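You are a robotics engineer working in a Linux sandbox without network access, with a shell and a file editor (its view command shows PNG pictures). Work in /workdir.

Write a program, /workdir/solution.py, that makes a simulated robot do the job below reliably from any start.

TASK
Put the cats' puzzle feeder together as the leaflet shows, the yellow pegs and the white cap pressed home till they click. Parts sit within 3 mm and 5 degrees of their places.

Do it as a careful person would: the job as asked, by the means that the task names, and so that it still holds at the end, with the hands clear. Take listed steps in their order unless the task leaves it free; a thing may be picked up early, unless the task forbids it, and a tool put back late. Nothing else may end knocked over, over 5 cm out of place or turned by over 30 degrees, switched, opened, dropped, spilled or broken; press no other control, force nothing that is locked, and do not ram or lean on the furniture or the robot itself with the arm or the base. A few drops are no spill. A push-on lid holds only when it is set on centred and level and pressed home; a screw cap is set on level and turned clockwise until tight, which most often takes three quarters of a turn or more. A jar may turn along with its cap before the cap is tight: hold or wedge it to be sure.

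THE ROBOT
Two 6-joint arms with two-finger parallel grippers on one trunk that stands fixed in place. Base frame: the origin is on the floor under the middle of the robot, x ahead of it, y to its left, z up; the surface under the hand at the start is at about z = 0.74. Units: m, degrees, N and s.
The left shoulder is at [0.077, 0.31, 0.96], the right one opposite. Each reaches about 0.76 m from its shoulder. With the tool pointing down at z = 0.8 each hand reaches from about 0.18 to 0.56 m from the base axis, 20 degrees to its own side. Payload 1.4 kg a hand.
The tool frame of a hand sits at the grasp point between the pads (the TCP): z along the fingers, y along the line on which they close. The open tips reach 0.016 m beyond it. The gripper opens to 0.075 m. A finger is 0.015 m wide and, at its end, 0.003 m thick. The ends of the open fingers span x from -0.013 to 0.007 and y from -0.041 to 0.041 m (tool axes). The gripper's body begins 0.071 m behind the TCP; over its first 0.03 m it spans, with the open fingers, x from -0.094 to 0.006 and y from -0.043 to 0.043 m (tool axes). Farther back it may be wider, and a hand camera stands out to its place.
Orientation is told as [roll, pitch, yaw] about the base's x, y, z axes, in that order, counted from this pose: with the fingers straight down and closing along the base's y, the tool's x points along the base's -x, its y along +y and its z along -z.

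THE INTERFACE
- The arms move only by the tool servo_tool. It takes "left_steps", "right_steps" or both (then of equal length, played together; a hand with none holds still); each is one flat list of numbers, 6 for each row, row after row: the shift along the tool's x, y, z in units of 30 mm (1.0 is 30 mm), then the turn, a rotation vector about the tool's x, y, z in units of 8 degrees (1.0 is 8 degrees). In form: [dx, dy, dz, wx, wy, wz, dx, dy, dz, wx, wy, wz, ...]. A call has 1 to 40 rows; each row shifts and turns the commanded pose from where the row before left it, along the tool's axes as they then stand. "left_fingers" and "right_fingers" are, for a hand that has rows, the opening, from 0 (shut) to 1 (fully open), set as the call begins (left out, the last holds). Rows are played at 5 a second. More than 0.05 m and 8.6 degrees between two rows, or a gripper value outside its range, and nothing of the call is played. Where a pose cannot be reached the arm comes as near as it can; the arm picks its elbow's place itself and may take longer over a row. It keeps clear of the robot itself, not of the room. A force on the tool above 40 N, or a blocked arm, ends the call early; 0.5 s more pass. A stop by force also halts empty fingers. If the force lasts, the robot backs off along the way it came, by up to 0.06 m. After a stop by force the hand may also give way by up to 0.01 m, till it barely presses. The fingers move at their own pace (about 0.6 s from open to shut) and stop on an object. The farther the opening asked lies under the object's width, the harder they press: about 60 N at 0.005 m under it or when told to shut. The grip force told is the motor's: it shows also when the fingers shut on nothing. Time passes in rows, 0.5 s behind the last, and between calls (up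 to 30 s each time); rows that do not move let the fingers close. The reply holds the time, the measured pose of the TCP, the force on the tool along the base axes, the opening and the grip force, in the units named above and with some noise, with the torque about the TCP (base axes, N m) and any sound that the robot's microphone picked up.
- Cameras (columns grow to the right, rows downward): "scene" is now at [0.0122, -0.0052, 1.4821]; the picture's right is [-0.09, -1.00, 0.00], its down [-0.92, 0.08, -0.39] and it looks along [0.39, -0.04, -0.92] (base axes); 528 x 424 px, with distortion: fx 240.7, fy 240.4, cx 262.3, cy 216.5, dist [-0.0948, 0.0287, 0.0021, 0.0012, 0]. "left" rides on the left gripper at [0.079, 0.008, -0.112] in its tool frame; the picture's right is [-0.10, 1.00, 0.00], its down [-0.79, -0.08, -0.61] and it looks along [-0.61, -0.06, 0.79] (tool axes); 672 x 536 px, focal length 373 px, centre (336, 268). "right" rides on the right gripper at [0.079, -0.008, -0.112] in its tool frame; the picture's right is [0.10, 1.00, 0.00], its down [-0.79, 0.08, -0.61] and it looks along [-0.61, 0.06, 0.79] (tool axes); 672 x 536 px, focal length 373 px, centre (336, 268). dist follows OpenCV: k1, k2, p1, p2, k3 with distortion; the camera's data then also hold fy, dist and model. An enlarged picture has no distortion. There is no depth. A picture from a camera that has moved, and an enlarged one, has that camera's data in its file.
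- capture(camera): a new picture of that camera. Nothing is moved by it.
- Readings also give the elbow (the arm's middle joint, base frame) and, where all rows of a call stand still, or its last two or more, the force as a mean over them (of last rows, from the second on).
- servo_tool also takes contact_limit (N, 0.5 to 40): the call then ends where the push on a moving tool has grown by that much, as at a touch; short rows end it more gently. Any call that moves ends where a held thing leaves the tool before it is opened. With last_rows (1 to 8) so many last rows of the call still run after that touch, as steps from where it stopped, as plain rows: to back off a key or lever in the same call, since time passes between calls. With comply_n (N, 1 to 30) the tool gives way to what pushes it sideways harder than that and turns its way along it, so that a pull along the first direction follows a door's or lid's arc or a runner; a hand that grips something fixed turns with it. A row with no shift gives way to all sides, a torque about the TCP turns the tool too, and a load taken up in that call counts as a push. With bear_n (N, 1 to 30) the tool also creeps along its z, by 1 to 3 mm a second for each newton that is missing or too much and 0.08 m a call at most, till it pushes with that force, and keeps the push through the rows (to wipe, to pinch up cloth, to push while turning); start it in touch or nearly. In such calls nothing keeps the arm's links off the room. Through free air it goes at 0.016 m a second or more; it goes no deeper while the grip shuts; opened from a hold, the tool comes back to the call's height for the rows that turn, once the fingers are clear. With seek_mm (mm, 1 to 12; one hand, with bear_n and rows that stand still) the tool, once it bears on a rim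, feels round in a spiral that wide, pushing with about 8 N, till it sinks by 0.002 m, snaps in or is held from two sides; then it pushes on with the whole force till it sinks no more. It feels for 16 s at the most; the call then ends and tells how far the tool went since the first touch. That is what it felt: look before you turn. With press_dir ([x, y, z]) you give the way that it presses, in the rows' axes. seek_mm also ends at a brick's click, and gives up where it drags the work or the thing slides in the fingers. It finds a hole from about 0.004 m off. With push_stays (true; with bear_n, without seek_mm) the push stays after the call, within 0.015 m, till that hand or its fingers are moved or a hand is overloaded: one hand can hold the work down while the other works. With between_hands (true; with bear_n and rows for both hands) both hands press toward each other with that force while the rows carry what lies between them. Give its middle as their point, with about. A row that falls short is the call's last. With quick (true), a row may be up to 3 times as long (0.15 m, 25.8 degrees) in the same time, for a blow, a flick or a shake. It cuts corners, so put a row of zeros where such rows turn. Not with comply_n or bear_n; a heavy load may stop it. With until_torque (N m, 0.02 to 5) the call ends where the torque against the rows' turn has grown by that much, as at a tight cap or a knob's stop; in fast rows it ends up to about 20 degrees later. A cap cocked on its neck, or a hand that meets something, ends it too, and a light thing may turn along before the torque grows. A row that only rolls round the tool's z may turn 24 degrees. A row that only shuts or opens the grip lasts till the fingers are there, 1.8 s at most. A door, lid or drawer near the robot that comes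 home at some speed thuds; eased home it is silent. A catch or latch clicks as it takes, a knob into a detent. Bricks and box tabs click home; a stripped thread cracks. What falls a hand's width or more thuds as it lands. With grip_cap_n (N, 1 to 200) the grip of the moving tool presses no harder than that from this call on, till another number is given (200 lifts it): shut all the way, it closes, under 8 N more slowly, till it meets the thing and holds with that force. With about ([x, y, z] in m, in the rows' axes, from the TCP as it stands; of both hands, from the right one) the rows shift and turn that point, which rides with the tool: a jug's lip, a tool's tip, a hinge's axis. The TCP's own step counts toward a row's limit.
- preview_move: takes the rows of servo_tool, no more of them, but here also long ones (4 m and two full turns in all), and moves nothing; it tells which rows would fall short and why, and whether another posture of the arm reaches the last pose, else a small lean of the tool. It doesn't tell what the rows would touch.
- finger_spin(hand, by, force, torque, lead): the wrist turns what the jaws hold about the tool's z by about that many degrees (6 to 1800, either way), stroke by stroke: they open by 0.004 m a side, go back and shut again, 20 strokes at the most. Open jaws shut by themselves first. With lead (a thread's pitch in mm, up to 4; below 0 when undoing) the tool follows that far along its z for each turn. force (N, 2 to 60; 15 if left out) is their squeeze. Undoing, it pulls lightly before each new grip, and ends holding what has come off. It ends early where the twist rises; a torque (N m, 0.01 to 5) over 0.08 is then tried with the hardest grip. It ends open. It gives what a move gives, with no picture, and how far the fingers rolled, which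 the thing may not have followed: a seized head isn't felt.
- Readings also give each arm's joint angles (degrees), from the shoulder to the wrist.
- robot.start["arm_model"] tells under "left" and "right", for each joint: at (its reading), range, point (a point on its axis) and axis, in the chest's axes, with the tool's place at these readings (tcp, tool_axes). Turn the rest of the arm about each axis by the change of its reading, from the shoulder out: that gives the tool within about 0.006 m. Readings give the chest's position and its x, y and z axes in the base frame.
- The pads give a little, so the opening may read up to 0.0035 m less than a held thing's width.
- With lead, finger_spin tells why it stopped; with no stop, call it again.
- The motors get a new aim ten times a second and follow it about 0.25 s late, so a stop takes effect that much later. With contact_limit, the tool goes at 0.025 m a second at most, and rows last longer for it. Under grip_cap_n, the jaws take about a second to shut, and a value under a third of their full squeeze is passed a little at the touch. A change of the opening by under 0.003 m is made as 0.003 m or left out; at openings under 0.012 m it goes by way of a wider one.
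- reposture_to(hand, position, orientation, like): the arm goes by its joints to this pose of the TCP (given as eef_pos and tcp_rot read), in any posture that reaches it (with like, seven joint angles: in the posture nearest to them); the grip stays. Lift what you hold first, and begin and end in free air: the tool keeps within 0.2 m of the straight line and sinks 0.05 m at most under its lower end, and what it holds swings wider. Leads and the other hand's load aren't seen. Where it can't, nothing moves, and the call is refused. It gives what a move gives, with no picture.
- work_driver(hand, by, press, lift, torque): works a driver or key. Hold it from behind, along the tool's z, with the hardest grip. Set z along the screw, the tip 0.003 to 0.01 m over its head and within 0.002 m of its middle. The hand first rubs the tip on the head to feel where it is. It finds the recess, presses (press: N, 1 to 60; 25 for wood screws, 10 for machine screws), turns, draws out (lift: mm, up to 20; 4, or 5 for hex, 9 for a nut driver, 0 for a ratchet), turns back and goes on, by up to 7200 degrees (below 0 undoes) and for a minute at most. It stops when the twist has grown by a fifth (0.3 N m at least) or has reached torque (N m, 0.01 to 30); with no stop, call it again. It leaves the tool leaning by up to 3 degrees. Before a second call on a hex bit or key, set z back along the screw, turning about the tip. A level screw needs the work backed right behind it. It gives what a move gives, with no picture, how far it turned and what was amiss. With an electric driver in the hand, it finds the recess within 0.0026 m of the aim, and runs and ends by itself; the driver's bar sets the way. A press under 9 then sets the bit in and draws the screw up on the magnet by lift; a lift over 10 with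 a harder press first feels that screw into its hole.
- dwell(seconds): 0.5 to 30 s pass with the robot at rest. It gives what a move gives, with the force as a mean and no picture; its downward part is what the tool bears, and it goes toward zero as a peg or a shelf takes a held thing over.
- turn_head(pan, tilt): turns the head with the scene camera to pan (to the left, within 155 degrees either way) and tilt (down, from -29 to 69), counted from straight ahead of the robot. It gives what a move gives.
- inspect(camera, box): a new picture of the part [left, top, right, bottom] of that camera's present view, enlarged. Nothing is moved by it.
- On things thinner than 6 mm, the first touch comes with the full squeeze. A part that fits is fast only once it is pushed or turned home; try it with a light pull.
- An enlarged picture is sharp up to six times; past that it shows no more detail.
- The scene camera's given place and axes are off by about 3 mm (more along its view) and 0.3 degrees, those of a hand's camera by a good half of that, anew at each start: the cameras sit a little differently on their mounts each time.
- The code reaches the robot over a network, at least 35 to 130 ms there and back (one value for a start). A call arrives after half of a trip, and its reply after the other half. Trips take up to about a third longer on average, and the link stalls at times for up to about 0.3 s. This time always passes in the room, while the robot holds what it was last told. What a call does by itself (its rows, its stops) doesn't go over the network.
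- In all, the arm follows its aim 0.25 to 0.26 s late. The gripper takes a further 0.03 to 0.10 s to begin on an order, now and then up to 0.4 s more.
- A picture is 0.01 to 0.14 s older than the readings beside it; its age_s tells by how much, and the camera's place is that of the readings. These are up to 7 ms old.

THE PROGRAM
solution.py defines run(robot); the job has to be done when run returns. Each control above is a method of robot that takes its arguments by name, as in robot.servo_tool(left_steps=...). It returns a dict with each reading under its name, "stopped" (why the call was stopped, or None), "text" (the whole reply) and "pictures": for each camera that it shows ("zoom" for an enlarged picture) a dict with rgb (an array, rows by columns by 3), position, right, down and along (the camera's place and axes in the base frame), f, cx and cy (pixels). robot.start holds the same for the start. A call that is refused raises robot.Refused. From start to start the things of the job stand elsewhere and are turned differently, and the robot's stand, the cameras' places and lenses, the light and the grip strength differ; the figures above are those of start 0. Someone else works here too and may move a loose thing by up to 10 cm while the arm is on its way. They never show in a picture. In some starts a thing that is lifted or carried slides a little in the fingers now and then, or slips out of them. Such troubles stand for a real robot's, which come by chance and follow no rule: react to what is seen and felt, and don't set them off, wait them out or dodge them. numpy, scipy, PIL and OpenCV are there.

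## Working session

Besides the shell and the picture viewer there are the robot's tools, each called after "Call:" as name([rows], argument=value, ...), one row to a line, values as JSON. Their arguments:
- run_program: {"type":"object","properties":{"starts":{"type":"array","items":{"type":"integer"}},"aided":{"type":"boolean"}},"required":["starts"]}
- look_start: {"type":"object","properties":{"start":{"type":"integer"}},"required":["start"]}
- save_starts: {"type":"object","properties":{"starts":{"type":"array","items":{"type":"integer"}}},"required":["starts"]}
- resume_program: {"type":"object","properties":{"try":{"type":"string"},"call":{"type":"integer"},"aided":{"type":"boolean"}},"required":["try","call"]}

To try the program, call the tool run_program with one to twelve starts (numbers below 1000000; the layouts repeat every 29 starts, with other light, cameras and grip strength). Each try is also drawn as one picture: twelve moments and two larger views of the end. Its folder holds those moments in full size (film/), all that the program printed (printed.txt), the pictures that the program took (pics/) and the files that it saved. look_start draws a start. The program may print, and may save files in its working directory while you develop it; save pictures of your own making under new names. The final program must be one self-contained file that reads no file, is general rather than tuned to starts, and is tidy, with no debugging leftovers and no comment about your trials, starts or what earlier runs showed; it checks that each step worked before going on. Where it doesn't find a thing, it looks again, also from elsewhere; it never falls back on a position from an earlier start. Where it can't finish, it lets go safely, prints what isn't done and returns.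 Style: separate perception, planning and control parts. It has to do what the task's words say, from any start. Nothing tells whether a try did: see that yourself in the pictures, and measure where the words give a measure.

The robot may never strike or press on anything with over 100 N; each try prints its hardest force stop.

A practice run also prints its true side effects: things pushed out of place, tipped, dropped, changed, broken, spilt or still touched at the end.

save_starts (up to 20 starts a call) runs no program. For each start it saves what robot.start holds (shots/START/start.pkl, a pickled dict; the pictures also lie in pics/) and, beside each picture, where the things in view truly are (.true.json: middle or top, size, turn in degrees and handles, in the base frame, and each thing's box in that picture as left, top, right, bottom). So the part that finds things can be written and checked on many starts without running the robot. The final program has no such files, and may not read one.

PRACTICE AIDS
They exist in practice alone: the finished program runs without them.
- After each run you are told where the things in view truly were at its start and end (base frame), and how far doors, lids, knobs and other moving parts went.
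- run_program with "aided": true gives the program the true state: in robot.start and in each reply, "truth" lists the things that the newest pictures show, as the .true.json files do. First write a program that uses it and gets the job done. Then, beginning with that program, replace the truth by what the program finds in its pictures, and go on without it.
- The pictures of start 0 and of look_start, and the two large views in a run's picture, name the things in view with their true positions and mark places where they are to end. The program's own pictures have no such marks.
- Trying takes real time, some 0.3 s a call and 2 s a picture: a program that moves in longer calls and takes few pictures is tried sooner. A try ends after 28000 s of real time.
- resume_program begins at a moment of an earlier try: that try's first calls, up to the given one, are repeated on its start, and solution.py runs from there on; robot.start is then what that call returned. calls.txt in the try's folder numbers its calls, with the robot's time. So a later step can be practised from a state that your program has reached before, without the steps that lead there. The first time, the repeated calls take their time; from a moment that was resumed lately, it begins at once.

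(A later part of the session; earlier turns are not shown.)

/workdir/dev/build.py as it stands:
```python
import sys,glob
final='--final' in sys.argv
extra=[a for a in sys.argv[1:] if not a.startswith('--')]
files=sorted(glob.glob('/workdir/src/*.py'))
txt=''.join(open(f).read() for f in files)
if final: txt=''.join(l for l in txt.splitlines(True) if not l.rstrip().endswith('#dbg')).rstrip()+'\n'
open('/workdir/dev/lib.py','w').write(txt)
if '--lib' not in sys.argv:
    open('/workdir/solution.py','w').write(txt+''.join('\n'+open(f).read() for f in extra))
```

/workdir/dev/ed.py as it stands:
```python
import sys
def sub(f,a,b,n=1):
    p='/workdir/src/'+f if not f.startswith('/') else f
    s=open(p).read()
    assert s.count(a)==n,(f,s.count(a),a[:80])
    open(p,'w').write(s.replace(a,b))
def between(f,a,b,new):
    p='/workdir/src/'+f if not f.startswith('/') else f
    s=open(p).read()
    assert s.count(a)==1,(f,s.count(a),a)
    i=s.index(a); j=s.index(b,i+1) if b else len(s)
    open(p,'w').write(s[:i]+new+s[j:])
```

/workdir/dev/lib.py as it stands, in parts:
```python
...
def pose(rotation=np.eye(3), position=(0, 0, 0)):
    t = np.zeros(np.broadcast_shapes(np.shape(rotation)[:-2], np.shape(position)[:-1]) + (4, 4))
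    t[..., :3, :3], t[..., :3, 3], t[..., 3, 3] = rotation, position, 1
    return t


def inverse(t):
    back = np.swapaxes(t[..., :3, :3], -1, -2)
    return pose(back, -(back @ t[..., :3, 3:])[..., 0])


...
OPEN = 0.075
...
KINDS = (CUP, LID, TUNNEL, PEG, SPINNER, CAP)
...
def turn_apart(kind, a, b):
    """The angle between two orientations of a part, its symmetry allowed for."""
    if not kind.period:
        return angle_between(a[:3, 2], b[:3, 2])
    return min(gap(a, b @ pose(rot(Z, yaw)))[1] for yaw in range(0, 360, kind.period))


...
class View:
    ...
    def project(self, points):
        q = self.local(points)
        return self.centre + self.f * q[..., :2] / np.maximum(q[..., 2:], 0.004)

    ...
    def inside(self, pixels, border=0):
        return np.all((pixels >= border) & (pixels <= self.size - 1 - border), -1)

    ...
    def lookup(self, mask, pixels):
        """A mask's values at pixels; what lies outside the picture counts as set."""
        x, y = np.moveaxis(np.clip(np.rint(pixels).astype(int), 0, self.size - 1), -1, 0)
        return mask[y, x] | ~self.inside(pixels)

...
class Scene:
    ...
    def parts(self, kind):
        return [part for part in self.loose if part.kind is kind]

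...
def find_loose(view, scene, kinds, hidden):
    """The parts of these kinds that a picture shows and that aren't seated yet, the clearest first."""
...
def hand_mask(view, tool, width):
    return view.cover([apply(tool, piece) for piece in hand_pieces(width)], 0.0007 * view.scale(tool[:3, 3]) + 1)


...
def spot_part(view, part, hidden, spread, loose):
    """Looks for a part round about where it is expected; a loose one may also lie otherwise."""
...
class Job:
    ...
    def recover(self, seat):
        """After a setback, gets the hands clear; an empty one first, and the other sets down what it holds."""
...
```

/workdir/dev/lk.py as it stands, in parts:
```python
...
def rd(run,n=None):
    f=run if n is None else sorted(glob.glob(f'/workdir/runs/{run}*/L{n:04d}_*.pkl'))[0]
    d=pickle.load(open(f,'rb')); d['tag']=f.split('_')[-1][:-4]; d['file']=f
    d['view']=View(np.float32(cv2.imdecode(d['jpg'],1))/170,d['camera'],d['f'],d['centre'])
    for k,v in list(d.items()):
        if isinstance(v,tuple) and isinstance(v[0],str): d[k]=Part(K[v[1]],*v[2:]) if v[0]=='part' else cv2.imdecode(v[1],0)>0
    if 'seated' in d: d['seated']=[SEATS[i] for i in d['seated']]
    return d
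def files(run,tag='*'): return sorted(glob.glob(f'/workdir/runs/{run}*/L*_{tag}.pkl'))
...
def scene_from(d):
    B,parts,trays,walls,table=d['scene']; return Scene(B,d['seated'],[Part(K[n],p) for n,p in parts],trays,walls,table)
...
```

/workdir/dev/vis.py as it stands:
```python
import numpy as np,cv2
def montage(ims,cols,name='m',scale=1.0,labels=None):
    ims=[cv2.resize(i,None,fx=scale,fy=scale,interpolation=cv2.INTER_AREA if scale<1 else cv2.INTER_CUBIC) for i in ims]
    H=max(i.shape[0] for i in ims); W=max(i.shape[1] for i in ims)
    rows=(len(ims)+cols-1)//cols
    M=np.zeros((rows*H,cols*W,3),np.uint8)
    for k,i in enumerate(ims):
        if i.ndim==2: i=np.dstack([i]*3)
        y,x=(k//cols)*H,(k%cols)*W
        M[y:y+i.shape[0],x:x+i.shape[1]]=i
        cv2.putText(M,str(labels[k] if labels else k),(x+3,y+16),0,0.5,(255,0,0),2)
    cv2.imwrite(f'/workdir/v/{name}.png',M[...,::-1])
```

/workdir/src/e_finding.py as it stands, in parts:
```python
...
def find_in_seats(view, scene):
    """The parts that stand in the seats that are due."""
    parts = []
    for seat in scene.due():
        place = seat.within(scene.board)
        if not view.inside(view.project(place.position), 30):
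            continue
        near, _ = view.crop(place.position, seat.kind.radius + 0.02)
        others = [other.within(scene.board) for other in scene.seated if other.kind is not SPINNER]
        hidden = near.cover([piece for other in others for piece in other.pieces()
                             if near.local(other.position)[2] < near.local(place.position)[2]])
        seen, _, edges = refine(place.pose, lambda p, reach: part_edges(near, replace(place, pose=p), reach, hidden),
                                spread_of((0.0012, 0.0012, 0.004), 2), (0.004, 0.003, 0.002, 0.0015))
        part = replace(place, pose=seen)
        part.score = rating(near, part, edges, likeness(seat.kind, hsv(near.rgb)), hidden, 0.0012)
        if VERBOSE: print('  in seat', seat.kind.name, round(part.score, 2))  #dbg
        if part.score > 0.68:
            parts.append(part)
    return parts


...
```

```bash
cd /workdir && sed -i 's/if part.score > 0.68:/if part.score > 0.62:/' src/e_finding.py && python3 dev/build.py dev/dbg.py && cd dev && cat > c3.py <<'E'
from lk import *
for run in sys.argv[1:]:
    n=0
    for f in files(run,'part'):
        d=rd(f); p=d['part']; old=d['seen']; t=time.time()
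        loose=abs(d['spread'][2,2]-.003**2)<1e-9
        r=spot_part(d['view'],p,d['hidden'],d['spread'],loose); n+=1
        if np.linalg.norm(r.position-old.position)>.0015 or turn_apart(p.kind,r.pose,old.pose)>4 or r.score<.75:
            print(run,f[-13:-9],p.kind.name,loose,f'prior t{p.tilt:.0f} old t{old.tilt:.0f} {old.score:.2f} new t{r.tilt:.0f} {r.score:.2f}',((r.position-old.position)*1000).round(1),round(turn_apart(p.kind,r.pose,old.pose)),f'{time.time()-t:.1f}s')
    print(run,n)
E
python3 c3.py 014_start3 014_start1 014_start7 & cd /workdir/dev; python3 c3.py 014_start4; wait
```

```text
014_start4 0064 cup True prior t1 old t1 0.00 new t84 0.23 [-20.5  22.2  -7. ] 83 0.2s
014_start4 0819 peg True prior t93 old t90 0.79 new t91 0.85 [-2.4  0.7  2.6] 1 0.1s
014_start4 0834 peg False prior t60 old t62 0.64 new t61 0.90 [0.3 3.7 0.3] 1 0.0s
014_start4 1005 peg False prior t44 old t45 0.78 new t45 0.94 [ 1.3 -0.2 -1. ] 0 0.0s
014_start4 1224 peg True prior t90 old t94 0.73 new t88 0.84 [-1.6 -1.4  0.1] 5 0.1s
014_start4 1243 peg True prior t91 old t94 0.65 new t90 0.76 [-2.9 -3.6  2.1] 4 0.1s
014_start4 29
014_start3 0249 lid True prior t103 old t117 0.94 new t1 1.03 [-1.8 -1.2  7.8] 118 0.1s
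014_start3 0253 lid True prior t117 old t111 0.96 new t1 1.04 [-2.2 -1.3  7.8] 112 0.1s
014_start3 0270 lid True prior t103 old t88 0.41 new t1 1.02 [7.1 2.8 3.2] 88 0.1s
014_start3 0284 lid True prior t103 old t130 0.96 new t1 0.99 [-1.8 -1.3  9. ] 131 0.1s
014_start3 0288 lid True prior t130 old t137 0.97 new t1 0.98 [-1.9 -0.6  9.6] 137 0.1s
014_start3 0292 lid True prior t137 old t126 0.97 new t1 1.02 [-2.6 -0.6  9.4] 126 0.1s
014_start3 0308 lid True prior t103 old t130 0.96 new t1 1.01 [-1.8 -1.3  8.8] 131 0.1s
014_start3 0312 lid True prior t130 old t134 0.85 new t1 0.95 [ 2.3 -2.6  0. ] 133 0.1s
014_start3 0316 lid True prior t134 old t133 0.97 new t1 0.99 [-2.2 -0.2  9.6] 133 0.1s
014_start3 0330 lid False prior t70 old t74 0.42 new t72 0.41 [ 0.3  4.6 -4.9] 3 0.0s
014_start3 15
014_start1 0507 tunnel True prior t22 old t30 0.46 new t29 0.48 [ 0.1  0.1 -0.3] 1 0.3s
014_start1 0521 tunnel True prior t22 old t25 0.52 new t175 0.77 [-19.   -3.2   2.1] 154 0.5s
014_start1 0524 tunnel True prior t25 old t25 0.00 new t26 0.04 [-1.2  0.8 -0.1] 1 0.3s
014_start1 0538 tunnel True prior t22 old t27 0.53 new t174 0.76 [-19.9  -3.2   3.6] 152 0.5s
014_start1 0541 tunnel True prior t27 old t23 0.32 new t165 0.82 [-31.2  -0.3   1. ] 159 0.4s
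014_start1 0555 tunnel True prior t22 old t27 0.53 new t168 0.77 [-22.8  -1.6   3.5] 154 0.5s
014_start1 0559 tunnel True prior t27 old t20 0.57 new t171 0.67 [-6.2 -5.5  4.2] 157 0.6s
014_start1 0563 tunnel True prior t20 old t16 0.73 new t177 0.82 [-1.6  4.8  1.4] 167 0.6s
014_start1 0577 tunnel True prior t22 old t26 0.52 new t176 0.75 [-19.7  -3.5   3.5] 152 0.5s
014_start1 0581 tunnel True prior t26 old t20 0.58 new t167 0.90 [-9.2 -5.8  9. ] 164 0.5s
014_start1 0585 tunnel True prior t20 old t17 0.72 new t177 0.81 [-1.7  4.8  1.5] 167 0.6s
014_start1 0599 tunnel True prior t22 old t26 0.51 new t176 0.74 [-20.9  -3.5   2.6] 151 0.5s
014_start1 0603 tunnel True prior t26 old t19 0.56 new t167 0.87 [-7.4 -0.8 -3.1] 163 0.5s
014_start1 0607 tunnel True prior t19 old t10 0.72 new t178 0.82 [-2.2  5.1  1.9] 172 0.6s
014_start1 0621 tunnel True prior t22 old t26 0.52 new t175 0.77 [-19.9  -3.5   3.5] 153 0.5s
014_start1 0625 tunnel True prior t26 old t12 0.61 new t167 0.90 [-10.3  -8.1  15.1] 178 0.5s
014_start1 0629 tunnel True prior t12 old t25 0.74 new t166 0.89 [0.5 3.3 3.8] 170 0.6s
014_start1 29
014_start7 0534 peg False prior t53 old t52 0.52 new t55 0.91 [ 7.2  2.6 -0.3] 14 0.0s
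014_start7 0641 peg True prior t90 old t90 0.84 new t90 0.92 [ 1.3  0.2 -0.9] 0 0.1s
014_start7 0655 peg False prior t72 old t64 0.71 new t66 0.91 [ 4.2 -7.9 -7.6] 2 0.0s
014_start7 0720 peg False prior t68 old t77 0.37 new t67 0.79 [-13.2   0.3 -13.6] 143 0.0s
014_start7 0756 peg False prior t60 old t62 0.63 new t61 0.87 [ 0.5 -2.9  0.1] 1 0.0s
014_start7 24
```

```bash
cd /workdir/dev && cat > c4.py <<'E'
from lk import *
for run in ('014_start7','014_start1'):
    sc=scene_from(rd(files(run,'survey')[0]))
    for f in files(run,'board')[:8]:
        d=rd(f); v=d['view']; t=time.time()
        hid=hand_mask(v,v.camera@inverse(pose(np.array([[-.1,-.79,-.61],[1,-.08,-.06],[0,-.61,.79]]),(.079,0,-.112))),OPEN)
        hid=cv2.dilate(np.uint8(hid),np.ones((41,41)))>0
        r=find_loose(v,sc,KINDS,hid)
        vis_=[p.kind.name for p in sc.loose if v.inside(v.project(p.position),15) and not v.lookup(hid,v.project(p.position)[None])[0]]
        print(run,f[-14:-10],'visible',vis_,'found',[(p.kind.name,round(p.score,2),int(1000*min(np.linalg.norm(p.position-q.position) for q in sc.parts(p.kind)))) for p in r],f'{time.time()-t:.1f}s')
E
python3 c4.py; python3 p1.py 7 10 13
```

```text
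014_start7 0026 visible ['peg', 'peg', 'cap'] found [('peg', np.float64(0.76), 26), ('cap', np.float64(0.66), 28)] 0.7s
014_start7 0028 visible ['peg'] found [('peg', np.float64(0.74), 24)] 0.2s
014_start7 0030 visible ['tunnel', 'peg'] found [('cup', np.float64(0.85), 12), ('tunnel', np.float64(0.86), 12), ('peg', np.float64(0.84), 19), ('peg', np.float64(0.5), 8)] 1.0s
014_start7 0032 visible ['peg', 'peg', 'cap'] found [('peg', np.float64(0.53), 1)] 0.2s
014_start7 0035 visible [] found [] 0.1s
014_start7 0037 visible ['tunnel', 'peg'] found [('cup', np.float64(0.79), 12), ('tunnel', np.float64(0.76), 6), ('peg', np.float64(0.85), 17)] 0.8s
014_start7 0039 visible ['cup'] found [('cup', np.float64(0.77), 2)] 0.4s
014_start7 0041 visible ['cup'] found [('cup', np.float64(0.71), 0), ('peg', np.float64(0.67), 824)] 0.4s
014_start1 0026 visible ['peg', 'cap'] found [('peg', np.float64(0.77), 10), ('cap', np.float64(0.82), 10)] 1.9s
014_start1 0028 visible ['tunnel'] found [('tunnel', np.float64(0.82), 4)] 0.6s
014_start1 0030 visible ['tunnel', 'peg'] found [('tunnel', np.float64(0.88), 3), ('peg', np.float64(0.64), 20)] 1.0s
014_start1 0032 visible ['peg', 'peg', 'spinner', 'cap'] found [('peg', np.float64(0.71), 16), ('cap', np.float64(0.71), 9)] 1.0s
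014_start1 0035 visible ['cup'] found [('cup', np.float64(0.92), 34), ('cup', np.float64(0.83), 67)] 0.7s
014_start1 0037 visible ['cup', 'tunnel', 'peg', 'peg'] found [('cup', np.float64(0.88), 5), ('tunnel', np.float64(0.89), 2), ('peg', np.float64(0.87), 3), ('peg', np.float64(0.74), 9)] 1.1s
014_start1 0039 visible [] found [] 0.1s
014_start1 0041 visible ['cup', 'lid'] found [('cup', np.float64(0.93), 24), ('lid', np.float64(0.96), 23)] 0.9s
7
 drag 0.085->0.001 r tilt0 spin54 lean-0 m38 w0.0213 to [ 0.34 -0.03] 87 merit-0.26 0.3s
 cup r0.40 t0 -0.0 l tilt10 spin1 lean0 m38 w46+14 | Seating -0.0 l tilt10 spin-5 lean-1 m24 0.2s
 cup r0.55 t1 -0.0 l tilt20 spin-3 lean-2 m13 w46+14 | Seating -0.1 l tilt20 spin-12 lean-4 m45 0.1s
 cup r0.41 t17 -0.1 l tilt14 spin-59 lean-9 m39 w46+14 | Seating -0.2 l tilt30 spin-55 lean-25 m43 0.1s
 lid r0.46 t1 -0.0 l tilt10 spin-1 lean0 m27 w15+14 | Seating -0.0 l tilt10 spin-1 lean-0 m23 0.3s
 lid r0.26 t1 -0.0 l tilt11 spin19 lean3 m37 w15+14 | Seating -0.0 l tilt10 spin-2 lean-0 m38 0.2s
 lid r0.53 t1 -0.0 l tilt21 spin-6 lean-1 m22 w15+14 | Seating -0.1 l tilt20 spin-17 lean-6 m47 0.1s
 tunnel r0.57 t1 -0.1 r tilt30 spin16 lean10 m21 w53+14 | Seating -0.2 r tilt30 spin-31 lean-17 m46 0.1s
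 peg r0.44 t5 -0.0 r tilt14 spin-8 lean-4 m32 w15+14 | Seating -0.0 r tilt10 spin3 lean0 m32 0.7s
 peg r0.29 t91 -0.1 r tilt11 spin57 lean10 m45 w16+14 | Handover -1.1 r tilt36 spin-82 lean36 m36 / l tilt56 spin-17 lean-10 m36 | Seating -0.0 l tilt10 spin-2 lean-0 m23 0.6s
 peg r0.62 t93 -0.7 r tilt37 spin17 lean12 m16 w16+9 | Handover -1.1 r tilt60 spin29 lean46 m35 / l tilt67 spin70 lean-56 m32 | Seating -0.0 l tilt10 spin2 lean0 m24 0.4s
 peg r0.58 t94 -1.0 r tilt26 spin17 lean8 m21 w9+8 | Handover -1.1 r tilt50 spin62 lean49 m39 / l tilt76 spin31 lean-53 m32 | Seating -0.0 l tilt10 spin-2 lean-0 m32 0.3s
 spinner r0.48 t0 -0.0 r tilt10 spin19 lean3 m22 w22+14 | Seating -0.0 r tilt10 spin38 lean6 m17 0.2s
 cap r0.35 t3 -0.0 r tilt13 spin-2 lean-1 m48 w18+14 | Seating -0.0 r tilt10 spin4 lean1 m16 0.2s
10
 drag 0.174->0.000 r tilt10 spin-24 lean-4 m23 w0.0213 to [ 0.35 -0.03] 109 merit-0.41 0.2s
 cup r0.44 t0 -0.0 l tilt20 spin-4 lean-1 m39 w46+14 | Seating -0.1 l tilt20 spin2 lean1 m24 0.1s
 cup r0.53 t1 -0.0 l tilt21 spin1 lean1 m20 w46+14 | Seating -0.1 l tilt20 spin-10 lean-4 m40 0.1s
 cup r0.61 t1 -0.2 l tilt39 spin26 lean20 m15 w46+14 | Seating -0.3 l tilt40 spin-74 lean-39 m44 0.8s
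 lid r0.31 t2 -0.0 l tilt18 spin5 lean2 m40 w15+14 | Seating -0.1 l tilt20 spin-3 lean-1 m23 0.3s
 lid r0.48 t0 -0.0 l tilt10 spin-5 lean-1 m22 w15+14 | Seating -0.0 l tilt10 spin4 lean1 m32 0.2s
 lid r0.52 t1 -0.0 l tilt21 spin-4 lean-1 m25 w15+14 | Seating -0.1 l tilt20 spin-24 lean-9 m51 0.1s
 tunnel r0.69 t91 -2.0 r tilt56 spin10 lean14 m9 w60+14 | Handover -4.4 r tilt75 spin71 lean59 m29 / l tilt76 spin32 lean-48 m31 | Seating -0.2 l tilt30 spin-22 lean-12 m22 0.3s
 peg r0.36 t92 -0.1 r tilt18 spin-55 lean-15 m48 w16+14 | Handover -1.1 r tilt56 spin50 lean35 m41 / l tilt67 spin-48 lean-48 m35 | Seating -0.0 l tilt10 spin1 lean0 m14 0.7s
 peg r0.59 t93 -0.4 r tilt31 spin-78 lean-24 m14 w16+14 | Handover -1.1 r tilt56 spin50 lean35 m41 / l tilt76 spin5 lean-53 m34 | Seating -0.0 l tilt10 spin-3 lean-1 m21 0.4s
 peg r0.64 t90 -1.7 r tilt40 spin11 lean9 m19 w15+3 | PutDown -2.6 r tilt35 spin-25 lean-17 m26 -> [ 0.32 -0.5 ] t85/90 1.0s
 peg r0.33 t90 -0.0 r tilt10 spin-15 lean-3 m48 w16+14 | Handover -1.1 r tilt30 spin-92 lean26 m26 / l tilt64 spin-24 lean-16 m27 | Seating -0.0 l tilt10 spin-2 lean-0 m26 0.5s
 NO PICK peg
 spinner r0.53 t1 -0.0 r tilt19 spin18 lean7 m18 w22+14 | Seating -0.1 r tilt20 spin-31 lean-11 m29 0.1s
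 cap r0.40 t179 -0.4 r tilt30 spin-59 lean26 m28 w18+14 | PutDown -5.9 r tilt45 spin-40 lean-33 m27 -> [ 0.32 -0.5 ] t105/90 1.8s
 cap r0.33 t90 -0.3 r tilt30 spin-24 lean13 m16 w18+14 | PutDown -2.9 r tilt45 spin-40 lean-33 m27 -> [ 0.32 -0.5 ] t15/0 4.4s
 cap r0.33 t0 -0.0 r tilt10 spin-7 lean-1 m49 w18+14 | Seating -0.0 r tilt10 spin3 lean1 m20 0.2s
13
 drag 0.031->-0.010 r tilt20 spin8 lean3 m17 w0.008 to [0.41 0.07] -30 merit0.13 0.3s
 cup r0.49 t1 -0.0 l tilt10 spin6 lean1 m21 w46+14 | Seating -0.0 l tilt10 spin-2 lean-0 m13 0.1s
 cup r0.33 t1 -0.0 l tilt11 spin6 lean2 m48 w46+14 | Seating -0.0 l tilt10 spin2 lean0 m34 0.1s
 cup r0.56 t1 -0.1 l tilt30 spin14 lean7 m24 w46+14 | Seating -0.2 l tilt30 spin-64 lean-27 m46 0.0s
 lid r0.51 t2 -0.0 l tilt11 spin-1 lean1 m16 w15+14 | Seating -0.2 l tilt10 spin-2 lean-0 m12 0.2s
 lid r0.22 t0 -0.1 l tilt0 spin39 lean0 m36 w15+14 | Seating -0.1 l tilt0 spin-3 lean0 m25 0.2s
 lid r0.57 t2 -0.1 l tilt32 spin21 lean13 m23 w15+14 | Seating -0.2 l tilt30 spin-64 lean-27 m48 0.1s
 tunnel r0.57 t22 -1.1 r tilt30 spin-9 lean20 m12 w56+14 | Seating -0.2 r tilt20 spin96 lean20 m22 0.0s
 peg r0.39 t95 -0.0 r tilt15 spin27 lean7 m44 w16+14 | Handover -1.1 r tilt64 spin25 lean58 m30 / l tilt62 spin-39 lean-60 m28 | Seating -0.0 l tilt10 spin3 lean1 m27 0.7s
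 peg r0.38 t87 -0.5 r tilt17 spin-56 lean-14 m42 w16+9 | Handover -1.3 r tilt30 spin-92 lean26 m26 / l tilt64 spin-24 lean-16 m28 | Seating -0.1 l tilt20 spin-3 lean-1 m37 1.7s
 peg r0.53 t89 -1.3 r tilt19 spin-7 lean-3 m16 w16+8 | Handover -1.3 r tilt30 spin-92 lean26 m26 / l tilt64 spin-24 lean-16 m28 | Seating -0.1 l tilt20 spin-5 lean-2 m43 0.5s
 peg r0.61 t94 -1.4 r tilt30 spin0 lean5 m8 w58+9 | Handover -2.2 r tilt43 spin96 lean5 m22 / l tilt47 spin73 lean-47 m40 | Seating -0.1 l tilt0 spin3 lean0 m30 1.1s
 spinner r0.46 t0 -0.0 r tilt10 spin19 lean3 m26 w22+14 | Seating -0.0 r tilt10 spin25 lean4 m17 0.2s
 cap r0.38 t5 -0.0 r tilt15 spin-10 lean-4 m45 w18+14 | Seating -0.0 r tilt10 spin1 lean0 m16 0.2s
```

```bash
cd /workdir
cp -r src src_bak_020
```

```text
(no output)
```

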